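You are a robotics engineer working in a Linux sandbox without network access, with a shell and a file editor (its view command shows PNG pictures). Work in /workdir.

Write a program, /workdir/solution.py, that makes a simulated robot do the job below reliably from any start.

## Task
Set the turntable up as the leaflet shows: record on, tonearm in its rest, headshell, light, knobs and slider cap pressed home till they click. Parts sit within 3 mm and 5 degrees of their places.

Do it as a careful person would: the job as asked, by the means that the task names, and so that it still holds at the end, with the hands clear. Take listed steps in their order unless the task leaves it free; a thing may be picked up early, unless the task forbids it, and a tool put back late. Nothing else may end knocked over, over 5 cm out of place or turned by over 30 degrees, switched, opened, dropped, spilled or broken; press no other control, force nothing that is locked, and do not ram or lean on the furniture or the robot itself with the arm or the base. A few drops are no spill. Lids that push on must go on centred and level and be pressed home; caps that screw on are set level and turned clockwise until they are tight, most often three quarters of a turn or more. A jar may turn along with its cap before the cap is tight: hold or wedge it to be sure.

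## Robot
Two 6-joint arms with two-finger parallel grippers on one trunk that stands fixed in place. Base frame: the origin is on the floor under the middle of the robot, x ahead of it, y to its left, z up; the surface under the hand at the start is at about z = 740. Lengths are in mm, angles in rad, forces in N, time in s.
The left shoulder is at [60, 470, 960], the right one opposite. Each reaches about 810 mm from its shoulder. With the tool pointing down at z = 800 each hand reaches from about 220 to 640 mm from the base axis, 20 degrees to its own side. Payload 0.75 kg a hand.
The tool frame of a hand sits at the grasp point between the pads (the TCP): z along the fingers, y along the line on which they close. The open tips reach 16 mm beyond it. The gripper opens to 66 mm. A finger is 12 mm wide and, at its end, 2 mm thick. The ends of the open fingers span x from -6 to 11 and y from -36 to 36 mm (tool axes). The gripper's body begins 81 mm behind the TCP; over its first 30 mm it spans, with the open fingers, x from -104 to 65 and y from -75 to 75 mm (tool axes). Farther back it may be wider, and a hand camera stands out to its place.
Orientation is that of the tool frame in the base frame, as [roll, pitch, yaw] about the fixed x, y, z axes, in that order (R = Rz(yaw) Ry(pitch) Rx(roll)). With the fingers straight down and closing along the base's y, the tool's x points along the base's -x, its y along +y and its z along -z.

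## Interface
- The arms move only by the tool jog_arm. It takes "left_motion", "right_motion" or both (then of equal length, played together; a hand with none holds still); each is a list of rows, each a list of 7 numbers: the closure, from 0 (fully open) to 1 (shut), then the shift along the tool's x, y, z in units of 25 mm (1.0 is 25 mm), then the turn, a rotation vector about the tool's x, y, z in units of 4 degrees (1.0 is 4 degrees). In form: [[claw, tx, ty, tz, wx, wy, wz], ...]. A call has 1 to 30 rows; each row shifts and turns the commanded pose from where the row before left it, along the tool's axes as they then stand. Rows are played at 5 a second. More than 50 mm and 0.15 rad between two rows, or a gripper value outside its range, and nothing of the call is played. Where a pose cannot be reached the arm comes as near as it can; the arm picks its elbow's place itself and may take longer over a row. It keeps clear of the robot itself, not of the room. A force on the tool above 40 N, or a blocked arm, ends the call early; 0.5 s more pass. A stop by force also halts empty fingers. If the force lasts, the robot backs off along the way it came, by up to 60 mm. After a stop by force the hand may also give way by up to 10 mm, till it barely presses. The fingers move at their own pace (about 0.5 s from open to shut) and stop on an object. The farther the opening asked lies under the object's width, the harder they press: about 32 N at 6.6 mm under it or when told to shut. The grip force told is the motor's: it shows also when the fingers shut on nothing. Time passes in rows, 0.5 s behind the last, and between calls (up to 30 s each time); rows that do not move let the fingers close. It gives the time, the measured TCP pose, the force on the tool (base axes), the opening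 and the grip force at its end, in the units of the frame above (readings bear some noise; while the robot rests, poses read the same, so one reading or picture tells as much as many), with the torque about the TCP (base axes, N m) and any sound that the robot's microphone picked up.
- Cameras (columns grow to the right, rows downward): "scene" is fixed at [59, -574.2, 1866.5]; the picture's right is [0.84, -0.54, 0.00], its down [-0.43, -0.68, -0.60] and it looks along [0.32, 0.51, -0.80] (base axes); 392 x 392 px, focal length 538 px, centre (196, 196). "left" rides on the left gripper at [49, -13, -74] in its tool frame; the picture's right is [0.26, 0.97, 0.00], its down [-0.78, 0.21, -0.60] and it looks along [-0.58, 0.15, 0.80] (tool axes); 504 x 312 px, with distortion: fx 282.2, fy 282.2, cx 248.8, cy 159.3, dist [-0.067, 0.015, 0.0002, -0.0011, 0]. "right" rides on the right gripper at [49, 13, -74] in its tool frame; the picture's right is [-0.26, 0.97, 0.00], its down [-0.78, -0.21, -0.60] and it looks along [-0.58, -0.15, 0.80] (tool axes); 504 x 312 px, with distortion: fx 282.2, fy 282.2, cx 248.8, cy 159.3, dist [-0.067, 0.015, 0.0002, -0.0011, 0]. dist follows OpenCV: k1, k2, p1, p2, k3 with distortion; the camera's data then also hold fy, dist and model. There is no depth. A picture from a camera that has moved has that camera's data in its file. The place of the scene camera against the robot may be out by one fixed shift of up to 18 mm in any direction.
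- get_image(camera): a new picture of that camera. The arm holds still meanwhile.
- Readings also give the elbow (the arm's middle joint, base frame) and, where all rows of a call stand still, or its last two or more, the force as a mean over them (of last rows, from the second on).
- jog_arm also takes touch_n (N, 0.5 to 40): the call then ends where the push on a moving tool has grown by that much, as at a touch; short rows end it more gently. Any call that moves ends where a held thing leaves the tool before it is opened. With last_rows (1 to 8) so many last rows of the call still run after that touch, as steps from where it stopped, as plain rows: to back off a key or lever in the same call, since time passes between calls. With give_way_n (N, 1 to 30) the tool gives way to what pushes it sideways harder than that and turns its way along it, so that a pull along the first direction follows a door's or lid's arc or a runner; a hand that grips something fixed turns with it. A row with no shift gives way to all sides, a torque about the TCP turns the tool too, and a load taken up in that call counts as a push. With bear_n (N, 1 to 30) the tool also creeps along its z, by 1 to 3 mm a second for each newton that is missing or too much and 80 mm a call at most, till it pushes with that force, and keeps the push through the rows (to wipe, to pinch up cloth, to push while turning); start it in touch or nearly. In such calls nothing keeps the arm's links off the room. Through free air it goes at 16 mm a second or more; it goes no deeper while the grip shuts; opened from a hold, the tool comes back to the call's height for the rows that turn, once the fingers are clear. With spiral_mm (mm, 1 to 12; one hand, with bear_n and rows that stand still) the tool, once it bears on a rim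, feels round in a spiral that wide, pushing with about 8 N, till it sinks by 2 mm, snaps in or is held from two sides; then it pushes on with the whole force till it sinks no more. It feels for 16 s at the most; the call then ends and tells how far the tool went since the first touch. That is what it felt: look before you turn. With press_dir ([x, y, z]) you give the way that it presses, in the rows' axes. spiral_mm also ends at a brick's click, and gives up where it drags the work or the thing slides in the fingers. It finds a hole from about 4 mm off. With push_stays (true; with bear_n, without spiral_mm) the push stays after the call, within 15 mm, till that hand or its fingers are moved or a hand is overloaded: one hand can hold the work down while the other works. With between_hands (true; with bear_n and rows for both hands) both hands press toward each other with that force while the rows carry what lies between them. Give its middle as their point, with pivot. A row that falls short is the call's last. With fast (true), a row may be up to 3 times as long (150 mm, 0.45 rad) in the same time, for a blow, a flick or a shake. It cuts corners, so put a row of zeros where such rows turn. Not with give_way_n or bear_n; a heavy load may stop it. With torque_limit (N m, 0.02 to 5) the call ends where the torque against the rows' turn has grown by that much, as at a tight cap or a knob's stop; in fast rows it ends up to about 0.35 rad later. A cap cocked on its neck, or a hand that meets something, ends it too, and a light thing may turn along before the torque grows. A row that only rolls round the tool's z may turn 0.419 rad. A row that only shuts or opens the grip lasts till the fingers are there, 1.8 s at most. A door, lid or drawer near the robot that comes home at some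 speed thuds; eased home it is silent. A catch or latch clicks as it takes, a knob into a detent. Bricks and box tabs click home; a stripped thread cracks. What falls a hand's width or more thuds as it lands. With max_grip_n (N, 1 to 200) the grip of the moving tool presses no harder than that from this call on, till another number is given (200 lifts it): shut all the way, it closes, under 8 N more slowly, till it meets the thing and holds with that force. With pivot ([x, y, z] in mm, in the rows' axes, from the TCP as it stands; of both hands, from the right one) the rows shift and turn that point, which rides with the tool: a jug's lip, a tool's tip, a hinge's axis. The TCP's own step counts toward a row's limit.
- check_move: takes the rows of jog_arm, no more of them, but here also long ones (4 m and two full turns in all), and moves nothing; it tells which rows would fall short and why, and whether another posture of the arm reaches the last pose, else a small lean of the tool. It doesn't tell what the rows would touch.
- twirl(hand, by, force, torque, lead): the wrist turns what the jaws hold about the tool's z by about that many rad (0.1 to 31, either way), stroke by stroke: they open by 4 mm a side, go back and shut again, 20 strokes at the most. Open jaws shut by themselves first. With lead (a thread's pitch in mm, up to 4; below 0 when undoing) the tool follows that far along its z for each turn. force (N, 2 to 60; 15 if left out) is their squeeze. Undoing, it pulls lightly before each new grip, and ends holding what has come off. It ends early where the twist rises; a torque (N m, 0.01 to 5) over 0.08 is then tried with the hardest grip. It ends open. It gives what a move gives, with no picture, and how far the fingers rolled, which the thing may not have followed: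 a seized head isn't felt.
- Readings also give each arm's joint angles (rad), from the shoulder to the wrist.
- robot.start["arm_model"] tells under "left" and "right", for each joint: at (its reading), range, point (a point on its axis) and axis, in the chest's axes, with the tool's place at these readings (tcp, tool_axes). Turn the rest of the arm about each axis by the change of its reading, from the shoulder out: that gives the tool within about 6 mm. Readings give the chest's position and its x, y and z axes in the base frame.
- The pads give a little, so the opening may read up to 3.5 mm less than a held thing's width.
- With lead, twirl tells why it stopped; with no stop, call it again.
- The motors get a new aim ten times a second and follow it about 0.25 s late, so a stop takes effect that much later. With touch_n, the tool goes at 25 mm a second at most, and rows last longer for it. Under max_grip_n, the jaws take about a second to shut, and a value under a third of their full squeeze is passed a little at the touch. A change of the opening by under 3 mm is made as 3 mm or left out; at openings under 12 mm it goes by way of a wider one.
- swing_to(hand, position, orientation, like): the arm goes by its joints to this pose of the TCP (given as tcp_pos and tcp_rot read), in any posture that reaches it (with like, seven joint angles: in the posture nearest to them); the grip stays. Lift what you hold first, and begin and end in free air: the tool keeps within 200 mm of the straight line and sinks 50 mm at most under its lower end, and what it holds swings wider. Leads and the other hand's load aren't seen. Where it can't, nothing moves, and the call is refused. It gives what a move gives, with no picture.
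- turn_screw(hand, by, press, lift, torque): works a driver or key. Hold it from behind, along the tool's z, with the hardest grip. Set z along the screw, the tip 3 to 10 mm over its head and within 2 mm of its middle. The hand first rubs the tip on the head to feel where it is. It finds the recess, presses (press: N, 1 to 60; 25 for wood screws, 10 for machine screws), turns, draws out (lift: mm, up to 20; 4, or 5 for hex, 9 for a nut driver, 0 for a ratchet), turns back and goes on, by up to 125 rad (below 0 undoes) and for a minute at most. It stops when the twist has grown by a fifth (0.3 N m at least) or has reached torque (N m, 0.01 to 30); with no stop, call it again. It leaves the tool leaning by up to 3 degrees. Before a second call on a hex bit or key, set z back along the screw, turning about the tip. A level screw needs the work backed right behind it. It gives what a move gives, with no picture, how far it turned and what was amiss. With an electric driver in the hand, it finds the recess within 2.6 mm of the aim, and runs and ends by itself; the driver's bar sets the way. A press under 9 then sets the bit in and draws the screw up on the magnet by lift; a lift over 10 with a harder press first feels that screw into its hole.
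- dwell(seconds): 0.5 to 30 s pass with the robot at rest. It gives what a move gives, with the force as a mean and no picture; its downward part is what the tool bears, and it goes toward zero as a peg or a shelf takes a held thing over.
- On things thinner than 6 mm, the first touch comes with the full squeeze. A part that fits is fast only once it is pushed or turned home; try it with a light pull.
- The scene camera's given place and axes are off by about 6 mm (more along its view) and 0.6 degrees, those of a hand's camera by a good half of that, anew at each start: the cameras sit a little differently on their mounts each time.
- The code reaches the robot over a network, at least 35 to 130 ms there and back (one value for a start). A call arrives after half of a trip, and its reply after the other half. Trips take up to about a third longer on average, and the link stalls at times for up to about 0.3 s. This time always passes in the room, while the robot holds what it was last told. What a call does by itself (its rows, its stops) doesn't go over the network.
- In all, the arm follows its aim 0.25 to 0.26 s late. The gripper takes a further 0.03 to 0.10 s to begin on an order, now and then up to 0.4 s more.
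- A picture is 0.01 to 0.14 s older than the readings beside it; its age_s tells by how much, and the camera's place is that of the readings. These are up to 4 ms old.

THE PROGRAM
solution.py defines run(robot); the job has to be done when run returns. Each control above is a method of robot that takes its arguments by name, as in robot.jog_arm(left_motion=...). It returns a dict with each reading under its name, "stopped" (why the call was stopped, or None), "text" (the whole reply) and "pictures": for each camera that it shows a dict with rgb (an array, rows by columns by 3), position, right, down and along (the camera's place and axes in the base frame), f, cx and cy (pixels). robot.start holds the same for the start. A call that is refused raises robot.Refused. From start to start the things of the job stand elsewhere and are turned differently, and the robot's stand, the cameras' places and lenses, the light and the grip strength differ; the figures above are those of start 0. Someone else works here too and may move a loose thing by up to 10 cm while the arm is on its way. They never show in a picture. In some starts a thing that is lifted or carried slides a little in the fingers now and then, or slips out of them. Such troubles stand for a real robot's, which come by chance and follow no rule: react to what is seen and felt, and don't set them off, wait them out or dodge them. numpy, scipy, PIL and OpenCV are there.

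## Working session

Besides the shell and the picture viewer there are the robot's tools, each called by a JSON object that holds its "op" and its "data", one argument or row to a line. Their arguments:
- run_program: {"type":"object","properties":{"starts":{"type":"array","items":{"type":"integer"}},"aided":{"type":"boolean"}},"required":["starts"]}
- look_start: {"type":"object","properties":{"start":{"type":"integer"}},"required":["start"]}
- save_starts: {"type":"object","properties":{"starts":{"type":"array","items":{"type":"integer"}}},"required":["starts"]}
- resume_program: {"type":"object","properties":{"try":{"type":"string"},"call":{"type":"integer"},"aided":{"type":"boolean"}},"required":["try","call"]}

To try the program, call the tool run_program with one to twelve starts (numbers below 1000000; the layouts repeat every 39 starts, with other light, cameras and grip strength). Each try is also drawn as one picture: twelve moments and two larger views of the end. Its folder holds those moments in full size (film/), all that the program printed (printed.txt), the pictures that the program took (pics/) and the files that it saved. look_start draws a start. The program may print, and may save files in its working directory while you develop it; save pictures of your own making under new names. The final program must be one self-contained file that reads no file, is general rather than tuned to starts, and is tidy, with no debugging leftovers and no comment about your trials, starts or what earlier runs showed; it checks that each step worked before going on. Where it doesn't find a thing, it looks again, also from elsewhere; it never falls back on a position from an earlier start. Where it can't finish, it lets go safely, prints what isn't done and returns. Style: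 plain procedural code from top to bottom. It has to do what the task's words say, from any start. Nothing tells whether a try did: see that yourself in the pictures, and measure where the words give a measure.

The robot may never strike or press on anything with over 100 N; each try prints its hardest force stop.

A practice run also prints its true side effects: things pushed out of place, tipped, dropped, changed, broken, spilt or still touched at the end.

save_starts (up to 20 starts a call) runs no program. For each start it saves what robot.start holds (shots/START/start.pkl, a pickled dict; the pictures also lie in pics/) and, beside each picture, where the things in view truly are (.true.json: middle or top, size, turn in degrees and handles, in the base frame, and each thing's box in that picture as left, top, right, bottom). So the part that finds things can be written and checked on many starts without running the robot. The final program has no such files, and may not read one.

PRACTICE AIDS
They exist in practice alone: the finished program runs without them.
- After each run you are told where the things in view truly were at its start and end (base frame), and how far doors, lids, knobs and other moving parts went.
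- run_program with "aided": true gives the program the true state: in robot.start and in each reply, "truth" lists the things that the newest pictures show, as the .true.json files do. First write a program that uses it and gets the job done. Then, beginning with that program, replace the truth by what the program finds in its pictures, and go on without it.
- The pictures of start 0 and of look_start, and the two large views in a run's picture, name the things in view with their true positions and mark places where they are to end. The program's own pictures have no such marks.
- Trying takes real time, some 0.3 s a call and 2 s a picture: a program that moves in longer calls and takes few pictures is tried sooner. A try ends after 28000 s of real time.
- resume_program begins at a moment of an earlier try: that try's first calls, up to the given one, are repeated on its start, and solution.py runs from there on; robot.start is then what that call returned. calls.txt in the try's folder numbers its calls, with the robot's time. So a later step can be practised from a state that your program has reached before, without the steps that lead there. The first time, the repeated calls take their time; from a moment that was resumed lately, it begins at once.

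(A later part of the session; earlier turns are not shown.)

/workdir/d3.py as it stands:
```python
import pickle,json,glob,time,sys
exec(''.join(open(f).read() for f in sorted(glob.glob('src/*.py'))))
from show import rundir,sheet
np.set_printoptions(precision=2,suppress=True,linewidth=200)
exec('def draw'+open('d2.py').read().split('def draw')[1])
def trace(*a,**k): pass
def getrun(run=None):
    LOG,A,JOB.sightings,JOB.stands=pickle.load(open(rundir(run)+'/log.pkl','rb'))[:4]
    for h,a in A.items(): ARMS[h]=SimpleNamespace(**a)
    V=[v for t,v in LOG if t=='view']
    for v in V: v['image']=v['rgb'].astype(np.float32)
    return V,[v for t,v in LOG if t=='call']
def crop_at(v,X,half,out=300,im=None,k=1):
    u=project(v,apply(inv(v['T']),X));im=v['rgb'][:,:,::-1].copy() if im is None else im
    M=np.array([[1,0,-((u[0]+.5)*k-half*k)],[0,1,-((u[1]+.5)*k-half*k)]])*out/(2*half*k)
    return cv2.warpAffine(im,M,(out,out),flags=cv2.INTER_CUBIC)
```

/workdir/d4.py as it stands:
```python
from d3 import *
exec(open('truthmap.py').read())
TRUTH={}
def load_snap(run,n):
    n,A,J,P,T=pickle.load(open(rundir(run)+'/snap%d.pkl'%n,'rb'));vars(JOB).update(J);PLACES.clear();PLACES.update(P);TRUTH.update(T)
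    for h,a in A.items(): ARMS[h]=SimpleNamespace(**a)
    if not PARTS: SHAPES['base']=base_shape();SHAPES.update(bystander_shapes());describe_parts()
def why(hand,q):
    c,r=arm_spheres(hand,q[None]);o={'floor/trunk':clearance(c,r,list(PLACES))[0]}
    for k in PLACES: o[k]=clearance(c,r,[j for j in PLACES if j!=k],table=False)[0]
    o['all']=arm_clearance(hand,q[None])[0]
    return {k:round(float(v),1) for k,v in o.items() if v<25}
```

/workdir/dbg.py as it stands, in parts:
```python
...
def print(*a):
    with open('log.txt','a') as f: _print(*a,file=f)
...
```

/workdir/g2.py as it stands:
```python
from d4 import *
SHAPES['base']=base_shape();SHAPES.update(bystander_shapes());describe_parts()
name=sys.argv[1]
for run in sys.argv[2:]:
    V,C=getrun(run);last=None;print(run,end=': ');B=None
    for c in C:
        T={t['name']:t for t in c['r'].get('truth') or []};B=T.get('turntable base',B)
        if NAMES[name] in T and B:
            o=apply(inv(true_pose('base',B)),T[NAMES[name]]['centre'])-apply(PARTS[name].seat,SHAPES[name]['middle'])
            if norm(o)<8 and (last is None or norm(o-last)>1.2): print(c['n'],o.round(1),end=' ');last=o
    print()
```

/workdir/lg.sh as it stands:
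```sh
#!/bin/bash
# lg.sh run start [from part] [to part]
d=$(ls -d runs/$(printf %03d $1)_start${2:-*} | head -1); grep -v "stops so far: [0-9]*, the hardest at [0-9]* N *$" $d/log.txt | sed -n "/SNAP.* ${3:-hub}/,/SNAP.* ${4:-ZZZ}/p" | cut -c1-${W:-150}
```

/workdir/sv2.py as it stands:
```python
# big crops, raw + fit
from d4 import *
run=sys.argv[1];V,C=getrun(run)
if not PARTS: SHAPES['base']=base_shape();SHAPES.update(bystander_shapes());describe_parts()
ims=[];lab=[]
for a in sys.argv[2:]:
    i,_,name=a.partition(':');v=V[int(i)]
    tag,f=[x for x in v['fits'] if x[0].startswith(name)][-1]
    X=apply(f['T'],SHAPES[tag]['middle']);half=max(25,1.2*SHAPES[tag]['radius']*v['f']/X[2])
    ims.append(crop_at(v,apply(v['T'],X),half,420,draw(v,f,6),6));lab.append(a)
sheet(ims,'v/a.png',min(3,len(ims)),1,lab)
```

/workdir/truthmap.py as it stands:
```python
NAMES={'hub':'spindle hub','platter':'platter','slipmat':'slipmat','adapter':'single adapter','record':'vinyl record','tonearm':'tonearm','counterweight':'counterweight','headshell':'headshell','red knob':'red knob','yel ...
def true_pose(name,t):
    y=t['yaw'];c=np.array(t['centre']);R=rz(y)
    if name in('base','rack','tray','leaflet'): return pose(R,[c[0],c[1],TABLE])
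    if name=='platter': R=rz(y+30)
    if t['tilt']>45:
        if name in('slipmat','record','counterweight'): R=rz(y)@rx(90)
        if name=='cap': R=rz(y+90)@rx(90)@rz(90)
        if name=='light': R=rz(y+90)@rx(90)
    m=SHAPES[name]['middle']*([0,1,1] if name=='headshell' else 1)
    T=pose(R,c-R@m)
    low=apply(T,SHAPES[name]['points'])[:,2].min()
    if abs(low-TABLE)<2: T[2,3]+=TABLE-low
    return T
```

```bash
cd /workdir; ./lg.sh 41 131 tonearm | grep -v -E "tow done" | grep -v -E "(counterweight|headshell|base) v[0-9]+ support (0.[7-9]|1)" | head -130 | cut -c1-130
```

```text
SNAP 259 tonearm
 259  424 PLAN tonearm 5.8 R30/30(cam above)
 266  437 tonearm v56 support 0.66 count 189 surprise 0.9
 270  443 settled miss [1.0 -0.4 0.4 -0.0 0.1 -0.1]
 271  445 shut width 26.5 wanted 28 miss [1.1 -0.3 0.5 -0.0 0.0 -0.1]
 273  447 tonearm v57 support 0.94 count 168 surprise 3.9
 273  447 hold change [-0.7 -0.2 2.5 2.1 -2.7 -4.3]
 273  447 PLAN tonearm 2.0 R33/33(cam above)+R15/15(cam above)
 277  452 tonearm v58 support 0.92 count 175 surprise 0.6
 277  452 hold change [0.1 0.1 -0.1 -0.6 -0.6 -0.6]
 279  456 down miss [-1.7 -0.2 1.3 -0.0 0.5 0.2]
 283  462 tonearm v59 support 0.84 count 194 surprise 1.0
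 283  462 PLAN tonearm 1.4 R14/15(cam above)
 288  468 tonearm v60 support 0.93 count 179 surprise 0.6
 290  472 settled miss [-0.6 -0.2 -0.5 -0.0 0.1 0.2]
 291  474 shut width 27.0 wanted 28 miss [-0.5 -0.2 -0.3 -0.1 0.0 0.1]
 293  476 tonearm v61 support 0.86 count 187 surprise 0.5
 293  476 hold change [0.0 -0.2 -0.0 -0.6 -0.0 -0.1]
 293  476 PLAN tonearm 1.1 R15/15(cam above)
 299  484 tonearm v63 support 0.87 count 188 surprise 0.4
 299  484 hold change [-0.1 0.1 -0.2 0.6 0.2 0.2]
 305  493 close miss [0.2 -0.3 -0.9 -0.1 0.2 0.0]
 307  496 stuck goal 7.2 left 10.3 miss [-0.8 -0.0 -0.0 -0.0 0.0 0.1]
 309  505 in left 0.9 miss [-0.8 0.2 -0.9 -0.0 -0.0 0.2]
 311  508 press n 5.0 left 0.0 miss [-1.0 0.2 -0.0 -0.0 0.2 0.0] force [1.6 2.7 9.6]
 315  514 tonearm v64 support 0.95 count 182 surprise 3.5
 315  514 result off [0.7 1.0 -4.5] tilt 6.2
 315  514 SETBACK why Setback('the tonearm is 5 mm off its place')
 315  514 PLAN tonearm 2.0 L18/22(cam above)
 322  524 tonearm v65 support 0.93 count 181 surprise 1.8
 325  530 settled miss [-0.5 0.5 -0.9 0.1 -0.2 -0.2]
 326  531 shut width 26.3 wanted 28 miss [-0.9 0.3 -1.1 0.0 -0.1 -0.2]
 328  534 tonearm v66 support 0.87 count 189 surprise 2.8
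 328  534 hold change [-2.8 0.3 2.5 -2.3 0.9 -1.5]
 328  534 PLAN tonearm 0.5 L22/22(cam above)
 333  538 tonearm v68 support 0.94 count 189 surprise 1.1
 333  538 hold change [-0.3 -0.2 0.9 -1.4 -0.2 -0.3]
 336  544 close miss [0.0 0.2 1.2 -0.3 -0.2 -0.1]
 338  548 stuck goal 2.7 left 8.6 miss [-0.1 1.1 0.0 0.5 0.2 -0.1]
 339  554 in left 1.8 miss [3.5 -0.6 -1.8 -0.4 -0.5 -0.2]
 341  558 press n 5.0 left 0.8 miss [3.5 -0.7 -0.8 -0.1 -0.3 0.3] force [4.1 -8.7 1.9]
 345  564 tonearm v69 support 0.97 count 154 surprise 3.3
 345  564 result off [0.7 1.1 -5.5] tilt 6.5
 345  564 SETBACK why Setback('the tonearm is 6 mm off its place')
 345  564 PLAN tonearm 1.9 L17/22(cam below)
 350  571 tonearm v70 support 0.89 count 224 surprise 2.8
 352  575 settled miss [0.8 0.7 -0.2 0.1 -0.4 0.2]
 353  577 shut width 26.3 wanted 28 miss [0.2 0.8 -0.2 0.2 -0.4 0.2]
 355  579 tonearm v71 support 0.92 count 216 surprise 2.6
 355  579 hold change [1.6 -0.6 -2.0 0.9 -5.9 -1.1]
 355  579 PLAN tonearm 0.5 L16/16(cam below)
 360  584 tonearm v73 support 0.91 count 212 surprise 0.1
 360  584 hold change [0.0 0.0 -0.0 0.1 -0.0 -0.0]
 366  593 close miss [-0.4 0.5 0.4 -0.0 -0.0 0.1]
 369  598 in left 0.0 miss [0.3 -0.3 -0.0 -0.1 -0.0 0.4]
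 371  601 press n 5.0 left -0.2 miss [-0.0 -0.0 0.2 0.1 0.1 -0.0] force [-2.8 3.5 8.6]
 375  608 tonearm v74 support 0.94 count 255 surprise 0.4
 375  608 result off [-0.1 -0.1 -0.5] tilt 0.1
     TRUE tonearm [ 0.43 -0.52 -0.85] tilt 90 yaw 0
SNAP 375 counterweight
 375  608 PLAN counterweight 0.7 R7/12(cam below)
 384  622 settled miss [0.1 -0.6 0.2 -0.1 0.3 -0.2]
 385  624 shut width 26.9 wanted 28 miss [0.5 0.1 0.4 -0.2 0.1 0.0]
 387  626 hold change [0.4 -0.2 0.3 -0.1 -0.2 -0.3]
 387  626 PLAN counterweight 0.5 R12/12(cam below)
 393  633 hold change [-0.3 -0.1 0.1 0.0 1.2 0.3]
 393  633 tonearm v78 support 0.96 count 208 surprise 0.6
 393  633 host change [-0.2 -0.1 -0.4 -0.2 -0.1 0.3]
 399  641 close miss [0.1 -0.1 -0.7 -0.3 0.1 0.2]
 405  652 in left -1.3 miss [-1.3 0.1 -0.4 -0.2 -0.1 0.1]
 406  652 hold change [0.2 0.1 -0.0 0.1 -0.7 0.3]
 406  652 tonearm v79 support 0.94 count 187 surprise 1.1
 406  652 host change [-0.1 0.1 -0.5 -0.3 -0.2 0.6]
 406  652 trim left -1.4
 412  659 hold change [-0.1 0.0 0.0 0.1 0.5 0.6]
 412  659 tonearm v80 support 0.95 count 190 surprise 1.8
 412  659 host change [0.2 0.1 -0.3 -0.2 -0.3 -0.0]
 412  659 trim left -1.0
 414  661 hold change [0.1 -0.0 -0.1 -0.1 -0.6 -0.5]
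 414  661 tonearm v81 support 0.94 count 193 surprise 1.5
 414  661 host change [-0.0 0.3 -0.4 -0.3 -0.6 0.7]
 414  661 trim left -0.4
 418  668 result off [-0.2 0.9 -0.3] tilt 1.9
     TRUE counterweight [ 0.37 -0.01 -1.3 ] tilt 91 yaw -180
SNAP 418 headshell
 418  668 PLAN headshell 17.6 R15/15(cam above)+L37/37(cam below)
 429  685 settled miss [0.7 -0.3 -0.0 0.1 0.1 0.1]
 430  686 shut width 16.7 wanted 18 miss [1.2 0.0 0.3 0.3 -0.1 0.4]
 432  688 hold change [0.3 -0.7 -0.1 0.5 -0.0 1.5]
 432  688 PLAN headshell 17.1 R15/15(cam above)+L37/37(cam below)
 436  694 hold change [-0.3 -0.1 0.3 0.3 0.1 0.1]
 438  698 down miss [1.1 0.2 -0.6 0.3 -0.0 -0.3]
 442  704 PLAN headshell 16.3 L45/45(cam below)
 451  719 settled miss [-0.5 -0.0 -0.7 -0.1 -0.0 0.1]
 452  720 shut width 16.8 wanted 18 miss [-0.5 0.2 -0.6 -0.1 -0.1 0.0]
 454  722 hold change [-0.2 0.3 -0.4 -0.8 -0.2 0.2]
 454  722 PLAN headshell 14.1 L45/45(cam below)
 460  732 hold change [-0.4 0.1 0.0 -0.6 4.4 0.3]
 460  732 tonearm v90 support 0.93 count 81 surprise 1.7
 460  732 host change [-0.3 -0.0 -0.5 -1.4 -0.1 -0.3]
 464  739 close miss [-0.2 -0.3 0.4 0.1 0.0 -0.6]
 465  741 stuck goal 5.7 left 9.8 miss [0.1 -4.5 -1.8 0.5 0.2 -0.5]
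 467  749 in left 5.4 miss [-5.4 -2.1 -1.7 1.0 0.5 -0.2]
 469  753 swing refused q [0.3 0.1 1.4 -0.0 1.4 0.6] to [0.8 0.8 1.0 -0.1 1.4 1.7]
 473  766 base v91 support 0.19 count 87 surprise 0.7
 473  766 base v91 support 0.29 count 100 surprise 3.2
 473  766 SETBACK why Missing('base')
 476  770 hold change [0.7 -0.1 -0.3 0.3 -2.4 -0.9]
 476  770 swing refused q [0.9 1.0 0.9 -1.0 0.8 1.4] to [0.9 1.0 0.9 -1.0 0.8 1.4]
 477  772 swing refused q [0.9 1.0 0.9 -1.0 0.8 1.5] to [0.6 0.1 1.7 -1.0 1.5 1.6]
 487  797 PLAN headshell 7.0 L47/47(cam below)+L30/30(cam above)
 490  803 hold change [0.4 -0.1 -0.1 0.5 -0.0 0.6]
 492  807 down miss [0.6 -0.3 0.1 -0.3 -0.2 -0.2]
 496  814 PLAN headshell 5.4 L30/30(cam above)
 506  829 settled miss [0.5 0.5 0.5 0.0 -0.0 0.2]
 507  831 shut width 16.7 wanted 18 miss [0.6 0.6 0.4 0.0 -0.0 0.2]
 509  833 hold change [-0.0 -0.2 0.1 -0.0 0.5 0.1]
 509  833 PLAN headshell 6.5 L30/30(cam above)+L30/30(cam above)
 513  837 hold change [-0.1 -0.1 0.1 -0.4 0.1 -0.1]
 515  842 down miss [0.1 0.3 0.9 -0.2 -0.1 0.0]
 519  848 PLAN headshell 5.4 L30/30(cam above)
 525  856 settled miss [0.3 -0.6 -0.2 0.0 -0.1 -0.1]
 526  857 shut width 16.8 wanted 18 miss [0.3 -0.7 -0.1 -0.0 -0.1 -0.0]
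 528  859 hold change [-0.4 0.4 0.2 -0.6 0.1 -0.3]
 528  859 PLAN headshell 6.3 L30/30(cam above)+L30/30(cam above)
 531  862 hold change [-0.0 -0.1 0.1 -0.5 0.1 -0.2]
 533  866 down miss [1.1 -0.4 1.1 -0.2 -0.4 0.2]
 537  873 PLAN headshell 5.4 L31/30(cam above)
 543  881 settled miss [-0.3 -1.0 0.2 -0.1 0.3 0.0]
 544  882 shut width 16.7 wanted 18 miss [1.1 -0.9 0.5 0.0 -0.2 0.1]
```

```bash
cd /workdir; python g2.py tonearm 41_131; python g2.py headshell 41_131;  python - <<'E'
from d4 import *
V,C=getrun('41_131')
for c in C:
    if c['n'] in (315,345,375,464,465,467,473,476):
        print(c['n'],[(t['name'],t['centre'],t['yaw'],t['tilt']) for t in c['r'].get('truth') or [] if t['name'] in('tonearm','turntable base','headshell')])
E
python sv2.py 41_131 64:tonearm 69:tonearm 74:tonearm 90:tonearm 91:base 90:headshell; cat p2.py
```

```text
41_131: 308 [ 0.4 -0.5  6.2] 309 [ 0.4 -0.5  1.2] 313 [ 0.4 -0.5 -0.8] 368 [ 0.4 -0.5  4.2] 369 [ 0.4 -0.5 -0.8] 416 [0.4 0.5 0.2] 465 [1.4 0.5 2.2] 466 [0.4 0.5 0.2] 471 [0.4 0.5 2.2] 
41_131: 
315 [('turntable base', [468.0, -46.0, 780.0], 91.0, 0), ('tonearm', [443.0, 12.0, 810.0], 90.0, 90), ('headshell', [211.0, -153.0, 749.0], -120.0, 90)]
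345 [('turntable base', [468.0, -46.0, 780.0], 91.0, 0), ('tonearm', [443.0, 12.0, 810.0], 91.0, 90), ('headshell', [211.0, -153.0, 749.0], -120.0, 90)]
375 [('turntable base', [468.0, -46.0, 780.0], 91.0, 0), ('tonearm', [443.0, 12.0, 810.0], 91.0, 90), ('headshell', [211.0, -153.0, 749.0], -120.0, 90)]
464 [('turntable base', [468.0, -46.0, 780.0], 91.0, 0), ('tonearm', [442.0, 12.0, 811.0], 90.0, 89), ('headshell', [547.0, 13.0, 815.0], 90.0, 90)]
465 [('turntable base', [468.0, -46.0, 780.0], 91.0, 0), ('tonearm', [442.0, 13.0, 813.0], 92.0, 86), ('headshell', [545.0, 17.0, 817.0], 90.0, 89)]
467 [('turntable base', [468.0, -46.0, 780.0], 91.0, 0), ('tonearm', [442.0, 12.0, 811.0], 92.0, 89), ('headshell', [541.0, 14.0, 816.0], 91.0, 87)]
473 [('turntable base', [468.0, -46.0, 780.0], 91.0, 0), ('tonearm', [442.0, 12.0, 813.0], 92.0, 87), ('headshell', [540.0, 15.0, 820.0], 91.0, 87)]
476 [('turntable base', [468.0, -46.0, 780.0], 91.0, 0), ('tonearm', [442.0, 12.0, 812.0], 90.0, 88), ('headshell', [556.0, 11.0, 818.0], 91.0, 87)]
from p0 import *
def upto(n,name):
    setup(n)
    for k in PARTS:
        if k==name: break
        PLACES[k]=PLACES['base']@PARTS[k].seat;JOB.seated[k]=PARTS[k].seat
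def diag(name,stop,label,N=400):
    part=PARTS[name];nh=len(part.widths);o=np.argsort(stop.cost)[:N];c0=stop.cost.copy()
    for k in o: check_stance(name,stop,k,list(ARMS)[stop.way[k]//nh],part.widths[stop.way[k]%nh])
    ok=o[np.isfinite(stop.cost[o])]
    print('  ',label,'stances',len(stop.way),'free',len(ok),'of',len(o),'best %.1f'%(stop.cost[ok].min() if len(ok) else 99),'hands',set((stop.way[ok]//nh).tolist()))
    if len(o) and not len(ok):
        for k in o[:3]:
            T=stop.tool[k];hand=list(ARMS)[stop.way[k]//nh];w=part.widths[stop.way[k]%nh]+8
            path=np.array([T @ shift(0, 0, -back) for back in (0, 10, 24, STANDOFF)] + [moved(T, stop.leave)])
            print('      ',hand,'z',T[:3,2],'y',T[:3,1],{j:round(float(g),1) for j in ['table',*PLACES] if j!=name for g in [hand_clearance(hand,path,w,[i for i in PLACES if i!=j]).min()] if g<2})
if __name__=='__main__':
  for a in sys.argv[1:]:
    n,name=a.split(':');name=[k for k in ['hub','platter','slipmat','adapter','record','tonearm','counterweight','headshell','red knob','yellow knob','blue knob','cap','light'] if k.startswith(name)][0]
    upto(int(n),name);part=PARTS[name];lift=UP*(42 if name in DISCS else 22)
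    print(n,name,'at',PLACES[name][:3,3].round(),'z',PLACES[name][:3,2],'seat',(PLACES['base']@part.seat)[:3,3].round())
    diag(name,make_stop(name,part.holds,PLACES[name]@part.turns,lift,askew=True),'start')
    diag(name,make_stop(name,part.holds,seat_poses(name),PLACES["base"][:3, :3] @ part.way * -(part.engaged + part.hover), seat=True),'seat')
```

View /workdir/v/a.png

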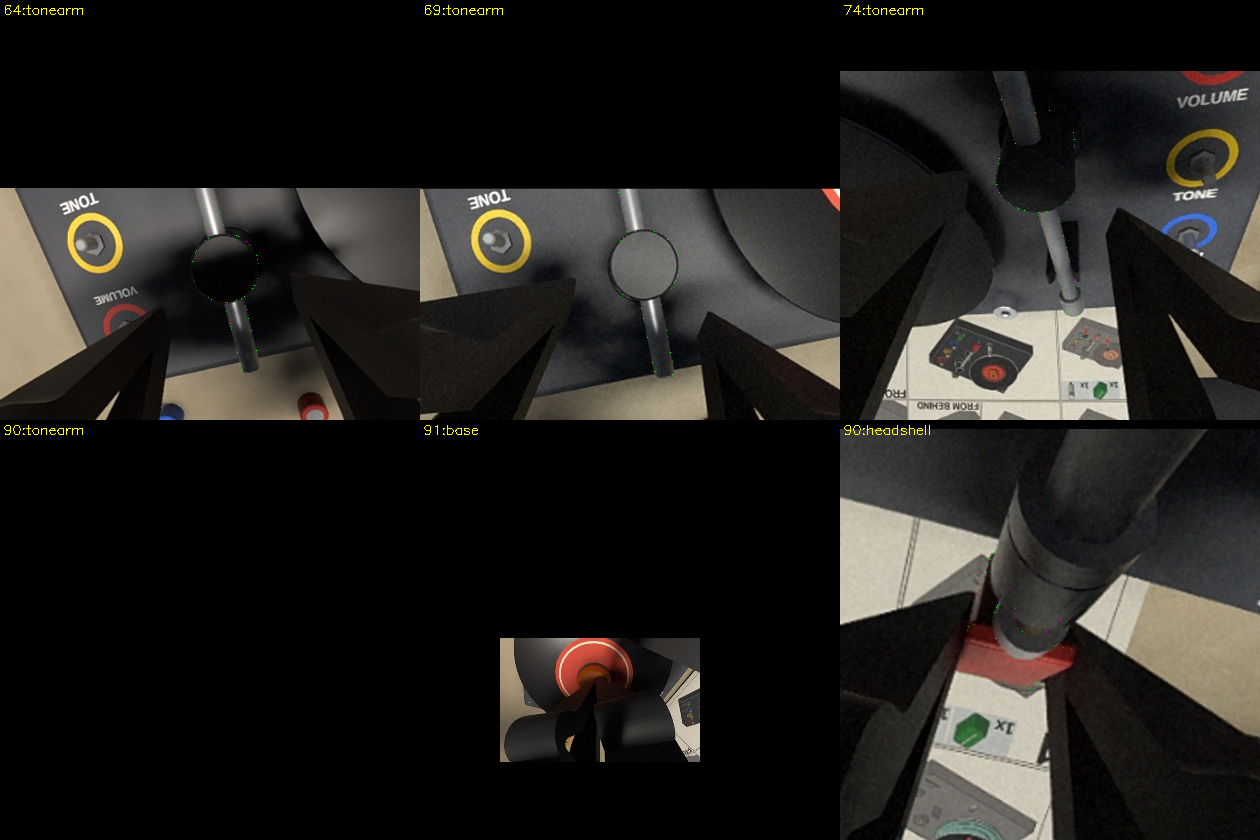

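```bash
cd /workdir; cat sv.py; grep -n "def draw" -A14 d2.py d3.py | head -40; cat src/20_shapes.py | sed -n 60,119p; cat src/55_travel.py
```

```text
# sv.py run view:name ... -> crops with fits drawn
from d4 import *
run=sys.argv[1];V,C=getrun(run)
if not PARTS: SHAPES['base']=base_shape();SHAPES.update(bystander_shapes());describe_parts()
ims=[];lab=[]
for a in sys.argv[2:]:
    i,_,name=a.partition(':');v=V[int(i)]
    if not name:
        im=None
        for tag,f in v.get('fits',[]): im=draw(v,f,2,im=im)
        ims.append(cv2.resize(v['rgb'][:,:,::-1],None,fx=2,fy=2,interpolation=cv2.INTER_CUBIC) if im is None else im);lab.append(a);continue
    tag,f=[x for x in v['fits'] if x[0].startswith(name)][-1]
    X=apply(f['T'],SHAPES[tag]['middle']);half=max(25,1.4*SHAPES[tag]['radius']*v['f']/X[2])
    ims.append(crop_at(v,apply(v['T'],X),half,330,draw(v,f,4),4));lab.append(a)
big=ims[0].shape[1]>400
sheet(ims,'v/a.png',(2 if len(ims)>1 else 1) if big else min(4,len(ims)),0.65 if big and len(ims)>1 else 1,lab)
d2.py:8:def draw(view,res,k=2,crop=None,im=None):
d2.py-9-    if im is None: im=cv2.resize(view['rgb'][:,:,::-1],None,fx=k,fy=k,interpolation=cv2.INTER_CUBIC)
d2.py-10-    if 'line' in res:
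d2.py-11-        at=project(view,apply(res['T'],res['line']['X']))
d2.py-12-        for p,g in zip(at,res['good']):
d2.py-13-            x,y=np.rint((p+.5)*k-.5).astype(int)
d2.py-14-            cv2.circle(im,(x,y),0 if k<3 else 1,(0,255,0) if g>.5 else (255,0,255),-1)
d2.py-15-    if crop is not None: im=im[int(crop[1]*k):int(crop[3]*k),int(crop[0]*k):int(crop[2]*k)]
d2.py-16-    return im
d2.py-17-def asres(view,form,T,bl=()):
d2.py-18-    l=outline(view,form,T,bl);return dict(T=T,line=l,good=np.ones(len(l['X'])))
d2.py-19-def tcp(r,h): return pose(Rotation.from_euler('xyz',r[h+'_tcp_rot']).as_matrix(),r[h+'_tcp_pos'])
--
d3.py:5:exec('def draw'+open('d2.py').read().split('def draw')[1])
d3.py-6-def trace(*a,**k): pass
d3.py-7-def getrun(run=None):
d3.py-8-    LOG,A,JOB.sightings,JOB.stands=pickle.load(open(rundir(run)+'/log.pkl','rb'))[:4]
d3.py-9-    for h,a in A.items(): ARMS[h]=SimpleNamespace(**a)
d3.py-10-    V=[v for t,v in LOG if t=='view']
d3.py-11-    for v in V: v['image']=v['rgb'].astype(np.float32)
d3.py-12-    return V,[v for t,v in LOG if t=='call']
d3.py-13-def crop_at(v,X,half,out=300,im=None,k=1):
d3.py-14-    u=project(v,apply(inv(v['T']),X));im=v['rgb'][:,:,::-1].copy() if im is None else im
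d3.py-15-    M=np.array([[1,0,-((u[0]+.5)*k-half*k)],[0,1,-((u[1]+.5)*k-half*k)]])*out/(2*half*k)
d3.py-16-    return cv2.warpAffine(im,M,(out,out),flags=cv2.INTER_CUBIC)


def printed_circle(r, z, colour, T=np.eye(4), hole=False, facing=1, weight=1.0):
    """A circle on a face across z; the colour lies inside it, or outside if it is a hole."""
    ring = circle_points(r, z)
    inner = apply(T, ring * [1.5, 1.5, 1] if hole else ring * [0.5, 0.5, 1])
    return printed_lines(apply(T, ring), apply(T, np.roll(ring, 1, 0)), inner, facing * T[:3, 2], colour, weight)


def printed_box(half_x, half_y, z, colour, T=np.eye(4), facing=1, weight=1.0):
    corners = apply(T, [(half_x, half_y, z), (-half_x, half_y, z), (-half_x, -half_y, z), (half_x, -half_y, z)])
    return printed_lines(corners, np.roll(corners, 1, 0), corners.mean(0), facing * T[:3, 2], colour, weight)


def shape(pieces, paint=None, painted=None, order=1, rests=(EYE,)):
    """A shape whose first solids have the paint. It looks the same after 1 / order of a turn about z."""
    edges = {key: np.concatenate([p["edges"][key] for p in pieces]) for key in pieces[0]["edges"]}
    edges["piece"] = np.concatenate([np.full(len(p["edges"]["mid"]), i) for i, p in enumerate(pieces)])
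    solids = [p for p in pieces if "planes" in p]
    points = np.vstack([s["points"] for s in solids])
    middle = (points.min(0) + points.max(0)) / 2
    return dict(edges=edges, solids=solids, points=points, middle=middle, radius=norm(points - middle).max(), order=order,
                paint=paint, painted=np.vstack([s["points"] for s in solids[:painted]]),
                rests=[pose(R, [0, 0, -(points @ R[2]).min()]) for R in rests])


def only_edges(piece, wanted):
    """The piece, of which only the edges at the wanted places are looked for."""
    piece["edges"]["weight"] *= wanted(*piece["edges"]["mid"].T)
    return piece


def distance_to(s, X):
    """The signed distance of points from the bounds of a solid."""
    T, half, corner = s["bounds"]
    d = np.abs(apply(T, X)) - half
    flat = d[:, :2] + corner
    across = norm(np.maximum(flat, 0)) + np.minimum(flat.max(1), 0) - corner
    return np.hypot(np.maximum(across, 0), np.maximum(d[:, 2], 0)) + np.minimum(np.maximum(across, d[:, 2]), 0)


def hidden(X, eye, solids, margin):
    """Which points are cut off from the eye by the solids, grown by the margin."""
    out = np.zeros(len(X), bool)
    ray = X - eye
    square = (ray * ray).sum(1)
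    for s in solids:
        to = s["middle"] - eye
        near = norm(np.clip(ray @ to / square, 0, 1)[:, None] * ray - to) < s["radius"] + 2 * max(margin, 0)
        near = np.flatnonzero(near & ~out)
        if len(near):
            slope = ray[near] @ s["planes"][:, :3].T
            height = s["planes"][:, :3] @ eye + s["planes"][:, 3] - margin
            t = -height / np.where(np.abs(slope) < 1e-9, 1e-9, slope)
            enter = np.where(slope <= -1e-9, t, 0).max(1)
            leave = np.where(slope > -1e-9, t, 1).min(1)
            out[near] = np.maximum(enter, 0) < np.minimum(leave, 1)
    return out


# ---------------------------------------------------------------- keeping clear of things

def clearance(centres, radii, skip=(), table=True):
    """For each set of spheres, the least gap to the table, the robot's trunk and the things on the table."""
    x, y, z = np.moveaxis(centres, -1, 0)
    trunk = np.minimum(np.hypot(np.maximum(x - TRUNK_FRONT, 0), np.maximum(np.abs(y) - 350, 0)),
                       np.hypot(np.maximum(x - STAND_FRONT, 0), np.maximum(z - STAND_TOP, 0)))
    gaps = np.minimum(z - TABLE * table - radii, 5 * (trunk - radii))
    radii = np.broadcast_to(radii, gaps.shape)
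    for name, T in PLACES.items():
        if name not in skip:
            form, local = SHAPES[name], apply(inv(T), centres)
            near = norm(local - form["middle"]) - radii < form["radius"] + 30
            local, sizes, least = local[near], radii[near], gaps[near]
            for s in form["solids"] if len(local) else ():
                close = norm(local - s["middle"]) - sizes < s["radius"] + 30
                least[close] = np.minimum(least[close], distance_to(s, local[close]) - sizes[close])
            gaps[near] = least
    return np.minimum(gaps.min(-1), 30)


def hand_clearance(hand, poses, width, skip=()):
    spheres = hand_spheres(hand, width)
    return clearance(spheres[:, :3] @ np.swapaxes(poses[:, :3, :3], 1, 2) + poses[:, None, :3, 3], spheres[:, 3], skip)


def forearm_centres(frames):
    return frames[:, 2, None, :3, 3] + frames[:, 2, None, :3, 2] * np.arange(0, 300, 50)[:, None]


def arm_spheres(hand, q):
    """The centres and radii of spheres round the forearm, the hand and what it holds."""
    arm, frames = ARMS[hand], link_frames(hand, q)
    spheres = hand_spheres(hand, arm.width)
    if arm.held:
        points = SHAPES[arm.held]["points"]
        points = points[np.unique(np.round(points / 12), axis=0, return_index=True)[1]]
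        spheres = np.vstack([spheres, np.c_[apply(arm.hold, points), np.zeros(len(points))]])
    centres = spheres[:, :3] @ np.swapaxes(frames[:, 6, :3, :3], 1, 2) + frames[:, 6, None, :3, 3]
    return np.concatenate([centres, forearm_centres(frames)], 1), np.r_[spheres[:, 3], np.full(6, FOREARM_RADIUS)]


def arm_clearance(hand, q):
    """The least gap round an arm for each set of joint readings, the other arm included."""
    centres, radii = arm_spheres(hand, q)
    others, sizes = arm_spheres(OTHER[hand], ARMS[OTHER[hand]].q[None])
    others, sizes = others[0, sizes > 15], sizes[sizes > 15]
    apart = (norm(centres[:, ::3, None] - others) - radii[::3, None] - sizes).min((1, 2)) - 15
    return np.minimum(clearance(centres, radii), apart)


def swing_is_clear(hand, a, b, ends):
    """Whether a swing keeps its distance. Near the given ends (place, gap) of the way it may pass closer."""
    path = np.linspace(a, b, int(np.abs(b - a).max() / 0.04) + 3)
    at = tool_pose(hand, path)[:, :3, 3]
    wanted = np.min([np.full(len(at), 22.0)] + [gap - 2 + 0.25 * norm(at - place) for place, gap in ends], 0)
    return all((arm_clearance(hand, path[k::4]) > wanted[k::4]).all() for k in (2, 0, 1, 3) if k < len(path))


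def raised(hand, q):
    """Postures above the given one, the lowest first."""
    T = tool_pose(hand, q)
    for size in (0.12, 0.25, 0.45, 0.7):
        yield from (q + size * np.array([0, -1, elbow, 0, 0, 0]) for elbow in (0.5, 0, 1))
        yield from (exact_joints(hand, moved(T, size * np.array([ahead, 0, 400])), q) for ahead in (0, 200))


def find_way(hand, goal):
    """Joint readings to swing through on the way to the goal, or None."""
    start = ARMS[hand].q
    pair = np.array([start, goal])
    ends = list(zip(tool_pose(hand, pair)[:, :3, 3], arm_clearance(hand, pair)))
    known = {}

    def is_clear(a, b):
        key = a.tobytes(), b.tobytes()
        if key not in known:
            known[key] = (b is goal or joint_room(hand, b) > 0.03) and swing_is_clear(hand, a, b, ends)
        return known[key]

    if is_clear(start, goal):
        return [goal]
    firsts, middles, lasts = (list(raised(hand, q)) for q in (start, pair.mean(0), goal))
    ways = [[q] for trio in zip(middles, lasts, firsts) for q in trio]
    firsts = list(islice((q for q in firsts[::-1] if is_clear(start, q)), 6))[::-1] + [start]
    lasts = list(islice((q for q in lasts[::-1] if joint_room(hand, q) > 0.03 and is_clear(q, goal)), 6))[::-1]
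    ways += [list(two) for two in product(firsts, lasts)]
    rng = np.random.default_rng(len(JOB.failed_turns))
    ways += [[firsts[rng.integers(len(firsts))], middles[10] + rng.normal(0, 0.4, 6), lasts[rng.integers(len(lasts))]]
             for _ in range(60 * bool(lasts))]
    for way in ways:
        stops = [start, *way, goal]
        if all(is_clear(a, b) for a, b in zip(stops, stops[1:])):
            return stops[1:]
    return None


def parking_joints(hand):
    """A posture high up and to the side, with the hand turned about as it is now."""
    q = ARMS[hand].q
    return np.array([-0.1, -0.55, 1.75, 0, 1.45, np.clip(q[5], -2.6, 2.6)])


def travel(hand, goal):
    """Takes an arm to the joint readings, round the things on the table. The other arm makes room if it has to."""
    way = find_way(hand, goal)
    other = OTHER[hand]
    if way is None and ARMS[other].retreat is None and norm(ARMS[other].q - parking_joints(other)) > 0.2:
        for q in find_way(other, parking_joints(other)) or []:
            swing(other, q)
        way = find_way(hand, goal)
    if way is None:
        raise Setback("no clear way for the arm")
    for q in way:
        swing(hand, q)


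def go_to(hand, T, like):
    travel(hand, exact_joints(hand, T, like))
    play(hand, [], rest=3)


def park(hand):
    if norm(ARMS[hand].q - parking_joints(hand)) > 0.2:
        travel(hand, parking_joints(hand))


def tool_turn(azimuth, tilt, spin):
    """A tool that leans from straight down toward the azimuth. With no spin its camera is on the near side."""
    return rz(azimuth) @ ry(180 - tilt) @ rz(spin)


def go_to_best(hand, poses, costs, gap):
    """Takes the tool to the cheapest pose that is in reach and has the gap round it. Gives that pose, or None."""
    q = np.vstack([rough_joints(hand, poses, side) for side in (1, -1)])
    costs = np.tile(costs, 2) + 0.15 * np.abs(q - ARMS[hand].q).sum(1) + 0.3 * np.abs(q[:, 3])
    order = np.argsort(costs)
    order = order[joint_room(hand, q[order]) > 0.1][:400]
    free = (k for k in order if arm_clearance(hand, q[k][None])[0] > gap)
    for k in islice(free, 8):
        with suppress(Setback):
            go_to(hand, poses[k % len(poses)], q[k])
            return poses[k % len(poses)]
    return None


def go_to_view(hand, target, distance, turns, costs):
    """Takes the camera to the cheapest free view of the target, with one of the given turns of the tool."""
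    spot = apply(camera_pose(hand), distance * VIEW_AIM)
    return go_to_best(hand, np.array([pose(R, target - R @ spot) for R in turns]), costs, 20) is not None


def downward_turns(hand, target):
    """Turns of the tool with which a hand may work at a point."""
    azimuth = heading(target - SHOULDERS[hand])
    return np.array([tool_turn(azimuth + a, tilt, spin)
                     for a, tilt, spin in product(range(-40, 41, 20), range(0, 61, 10), range(0, 360, 30))])


def nearer_first(point):
    return sorted(ARMS, key=lambda hand: -point[1] * SHOULDERS[hand][1])


def watch(hand, target, distance, line=-UP):
    """Takes a camera to a view of the target that is as nearly along the line as can be."""
    turns = downward_turns(hand, target)
    return go_to_view(hand, target, distance, turns, 4 * norm(turns @ camera_pose(hand)[:3, :3] @ VIEW_AIM - unit(line)))
```

```bash
cd /workdir; python sv.py 41_131 91; grep -h -B2 "Missing('base')" runs/041_start138/log.txt runs/041_start127/log.txt | cut -c1-100; cat src/25_base.py | sed -n 1,69p
```

```text
 646 1090 base v115 support 0.20 count 171 surprise 1.0
 646 1090 base v115 support 0.20 count 171 surprise 0.6
 646 1090 SETBACK why Missing('base')
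--
 671 1123 base v121 support 0.22 count 141 surprise 0.5
 671 1123 base v121 support 0.24 count 147 surprise 0.1
 671 1123 SETBACK why Missing('base')
--
 724 1231 base v132 support 0.45 count 93 surprise 0.4
 724 1231 base v132 support 0.49 count 96 surprise 0.3
 724 1231 SETBACK why Missing('base')
--
 743 1256 base v137 support 0.47 count 98 surprise 0.4
 743 1256 base v137 support 0.47 count 96 surprise 0.9
 743 1256 SETBACK why Missing('base')
# ---------------------------------------------------------------- the hand and the turntable's base

def finger_shape(width):
    """The two fingers in the tool's frame. Only the edges that stand against the background are looked for."""
    pieces = []
    for side in (-1, 1):
        def across(points):
            return (np.array(points) + [0, width / 2, 0]) * [1, side, 1]

        def on_outline(x, y, z):
            return (z > 15.9) | (z > -30) & ((x > 0) == (side * y - width / 2 > 0.85 + 0.27 * (16 - z)))

        corners = [*product((-2.1, 7.9), (0, 1.7), [16]), *product((-24, 20), (6.1, 28.7), [-45])]
        pieces.append(only_edges(solid(across(corners), "dark"), on_outline))
        ring = circle_points(10, 0)[:, [0, 2, 1]]
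        boss = [ring + (x, y, z) for x, z in ((17, -50), (19, -66)) for y in (5, 28)]
        pieces.append(solid(across(np.vstack(boss + [[(-24, 6, -45), (-24, 29, -45)]])), "dark", 0))
    return shape(pieces)


def hand_spheres(hand, width):
    """Spheres (x, y, z, radius) that cover the hand, with a margin that grows away from the fingertips."""
    spheres = []
    for z, side in product((16, 12, 8, 3, -3, -10, -18, -27, -36, -45), (-1, 1)):
        back = (16 - z) / 61
        for x, y in product((-2.1 - 20 * back, 2.9 - 5 * back, 7.9 + 10 * back), (8 * back, 1.7 + 25 * back)):
            spheres.append((x, side * (width / 2 + y), z, 0.3 + 4 * back))
    spheres += [(x, side * (width / 2 + 17), z, 17) for x, z, side in product((-12, 14), (-56, -74), (-1, 1))]
    spheres += [(x, y, -97, 21) for x, y in product((-8, 8), range(-60, 61, 20))]
    spheres += [(x, y, -112, 29) for x, y in product((-45, -66, -87), (-6, 6))]
    spheres += [(*ARMS[hand].camera[:2, 3], -90, 22), (28, 0, -102, 22)]
    spheres += [(0, 0, z, 38) for z in (-130, -165, -200)]
    return np.array(spheres, float)


def base_shape():
    body = block((-160, -110, 0), (160, 110, DECK), "dark", fillet=6.3, weight=0.5)
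    pieces = [only_edges(body, lambda x, y, z: z > 12)]
    for colour, spot in KNOB_SPOTS.items():
        T = shift(*spot, DECK)
        pieces += [printed_circle(15.5, 0, colour, T), printed_circle(11.9, 0, colour, T, hole=True),
                   rod(2.95, 2, 14.5, "any", T, (0, 0.6), 0.5)]
    T = shift(*PIVOT, DECK)
    pieces += [rod(17, 0, 11.8, "dark", T, (0, 0.7), 0.5), rod(3.95, 11.8, 26.7, "any", T, (0, 0.8), 0.5)]
    T = shift(*SOCKET, DECK)
    pieces += [rod(8.95, 0, 12.2, "any", T, (0, 0.5)), printed_circle(3.3, 12.2, "light", T, hole=True, weight=0.5)]
    T = shift(*POST, DECK)
    pieces += [printed_circle(12, 1.9, "light", T), rod(4.9, 1.9, 17.8, "gold", T, (0, 0.8))]
    T = shift(*REST, DECK)
    pieces += [block((-7.8, -3.9, 0), (7.8, 3.9, 26.6), "dark", weight=0.5, T=T)]
    pieces += [block((x, -3.9, 26.6), (x + 3.2, 3.9, 33.6), "dark", weight=0.5, T=T) for x in (-7.8, 4.6)]
    T = shift(*TAB, DECK)
    pieces += [block((-3.9, -0.95, 0), (3.9, 0.95, 11.7), "any", weight=0.5, T=T),
               printed_box(20, 2, 0, "dark", T, weight=0.5)]
    return shape(pieces)


def bystander_shapes():
    """The things that stay where they are."""
    rack = [block((-70, -55, 0), (70, 55, 8), "wood")]
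    rack += [block((-70, y - 3, 8), (70, y + 3, 40), "wood") for y in (-35, -23, 23, 35)]
    tray = [block((-30, -55, 0), (30, 55, 16), "wood"), printed_circle(3.5, 16, "dark", shift(0, 30, 0))]
    tray += [block((x, -37, 16), (x + 5.7, -15, 19.5), "any", weight=0.5) for x in (-15.7, 10)]
    leaflet = [block((-210, 0, 0), (210, 3, 302), "light", T=shift(0, -98, 3) @ pose(rx(-29))),
               block((-190, 20, 0), (190, 96, 190), "any", weight=0)]
    unseen = [block((150, -600, 0), (900, 600, 190), "any"), block((590, -400, 0), (900, 400, 270), "any")]
    return {"unseen": shape(unseen), "rack": shape(rack), "tray": shape(tray, "wood", 1), "leaflet": shape(leaflet)}
```

View /workdir/v/a.png

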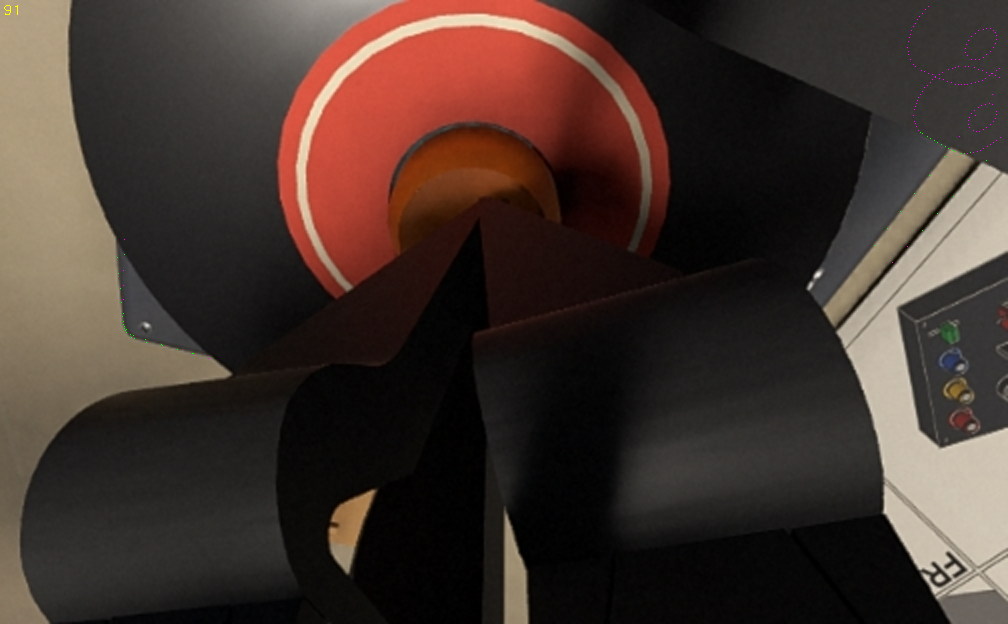

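```bash
cd /workdir; python sv.py 41_138 115 121 132 137; sed -n '/^ 625 /,/^ 760 /p' runs/041_start138/log.txt | cut -c1-120 | grep -v -E "v[0-9]+ support (0.[7-9]|1)" | head -50
```

```text
 625 1060 over name tonearm off [2.1 -0.0 -0.2] turn 2.4
 625 1060 counterweight v111 support 0.62 count 52 surprise 1.6
 625 1060 over name counterweight off [-0.1 6.1 0.0] turn 0.6
     TRUE light [-0.96 -0.16 -0.3 ] tilt 0 yaw -75
SNAP 625 counterweight
 625 1060 PLAN counterweight 4.9 R39/42(cam above)
 635 1076 settled miss [-0.3 0.3 -0.2 -0.2 -0.2 0.1]
 636 1078 shut width 26.9 wanted 28 miss [-0.4 0.5 -0.8 -0.3 -0.4 0.4]
 638 1080 hold change [-0.0 0.0 0.0 -0.5 -0.0 0.5]
 638 1080 PLAN counterweight 1.6 R42/42(cam above)
 642 1084 base v114 support 0.66 count 69 surprise 1.3
 642 1084 base v114 support 0.69 count 70 surprise 0.3
 646 1090 base v115 support 0.20 count 171 surprise 1.0
 646 1090 base v115 support 0.20 count 171 surprise 0.6
 646 1090 SETBACK why Missing('base')
 649 1094 hold change [0.0 0.0 -0.0 -0.0 -0.3 -0.0]
 662 1111 PLAN counterweight 3.6 R42/42(cam above)
 666 1116 base v120 support 0.67 count 91 surprise 0.8
 666 1116 base v120 support 0.69 count 90 surprise 0.2
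 671 1123 base v121 support 0.22 count 141 surprise 0.5
 671 1123 base v121 support 0.24 count 147 surprise 0.1
 671 1123 SETBACK why Missing('base')
 674 1127 hold change [-0.1 -0.0 -0.1 -0.2 -0.3 0.2]
 686 1141 PLAN counterweight 14.4 R52/52(cam below)+R53/37(cam above)
 687 1149 swing refused q [0.3 -0.0 2.0 0.1 0.4 -1.0] to [0.6 0.5 2.4 0.1 -0.7 -0.0]
 691 1163 hold change [-0.2 0.2 -0.1 0.1 -0.1 -0.3]
 693 1166 down miss [-1.4 -0.5 -0.9 -0.3 0.4 0.2]
 697 1173 PLAN counterweight 7.5 R53/37(cam above)
 709 1190 settled miss [-1.1 0.5 -0.4 0.0 0.1 0.4]
 710 1192 shut width 26.9 wanted 28 miss [0.3 -0.6 -0.6 0.1 0.2 -0.2]
 712 1194 hold change [-0.3 0.5 -0.4 0.3 -0.7 -0.0]
 712 1194 PLAN counterweight 4.2 R38/38(cam above)
 713 1195 swing refused q [0.5 0.2 2.3 -0.4 -0.3 0.3] to [0.8 1.1 0.6 -0.6 1.0 -2.1]
 719 1223 base v130 support 0.54 count 86 surprise 2.3
 719 1223 base v130 support 0.56 count 86 surprise 0.4
 723 1231 base v131 support 0.57 count 167 surprise 0.5
 723 1231 base v131 support 0.56 count 162 surprise 0.4
 724 1231 hold change [0.0 -0.2 0.1 -0.4 0.6 0.5]
 724 1231 base v132 support 0.45 count 93 surprise 0.4
 724 1231 base v132 support 0.49 count 96 surprise 0.3
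 724 1231 SETBACK why Missing('base')
 727 1235 hold change [0.1 0.0 -0.2 0.3 -1.9 -0.3]
 733 1245 PLAN counterweight 5.9 R39/39(cam above)
 737 1250 base v135 support 0.56 count 78 surprise 0.9
 737 1250 base v135 support 0.59 count 79 surprise 1.0
 742 1256 base v136 support 0.53 count 164 surprise 0.5
 742 1256 base v136 support 0.53 count 164 surprise 0.3
 743 1256 hold change [-0.2 -0.0 0.2 -0.4 1.9 0.4]
 743 1256 base v137 support 0.47 count 98 surprise 0.4
 743 1256 base v137 support 0.47 count 96 surprise 0.9
```

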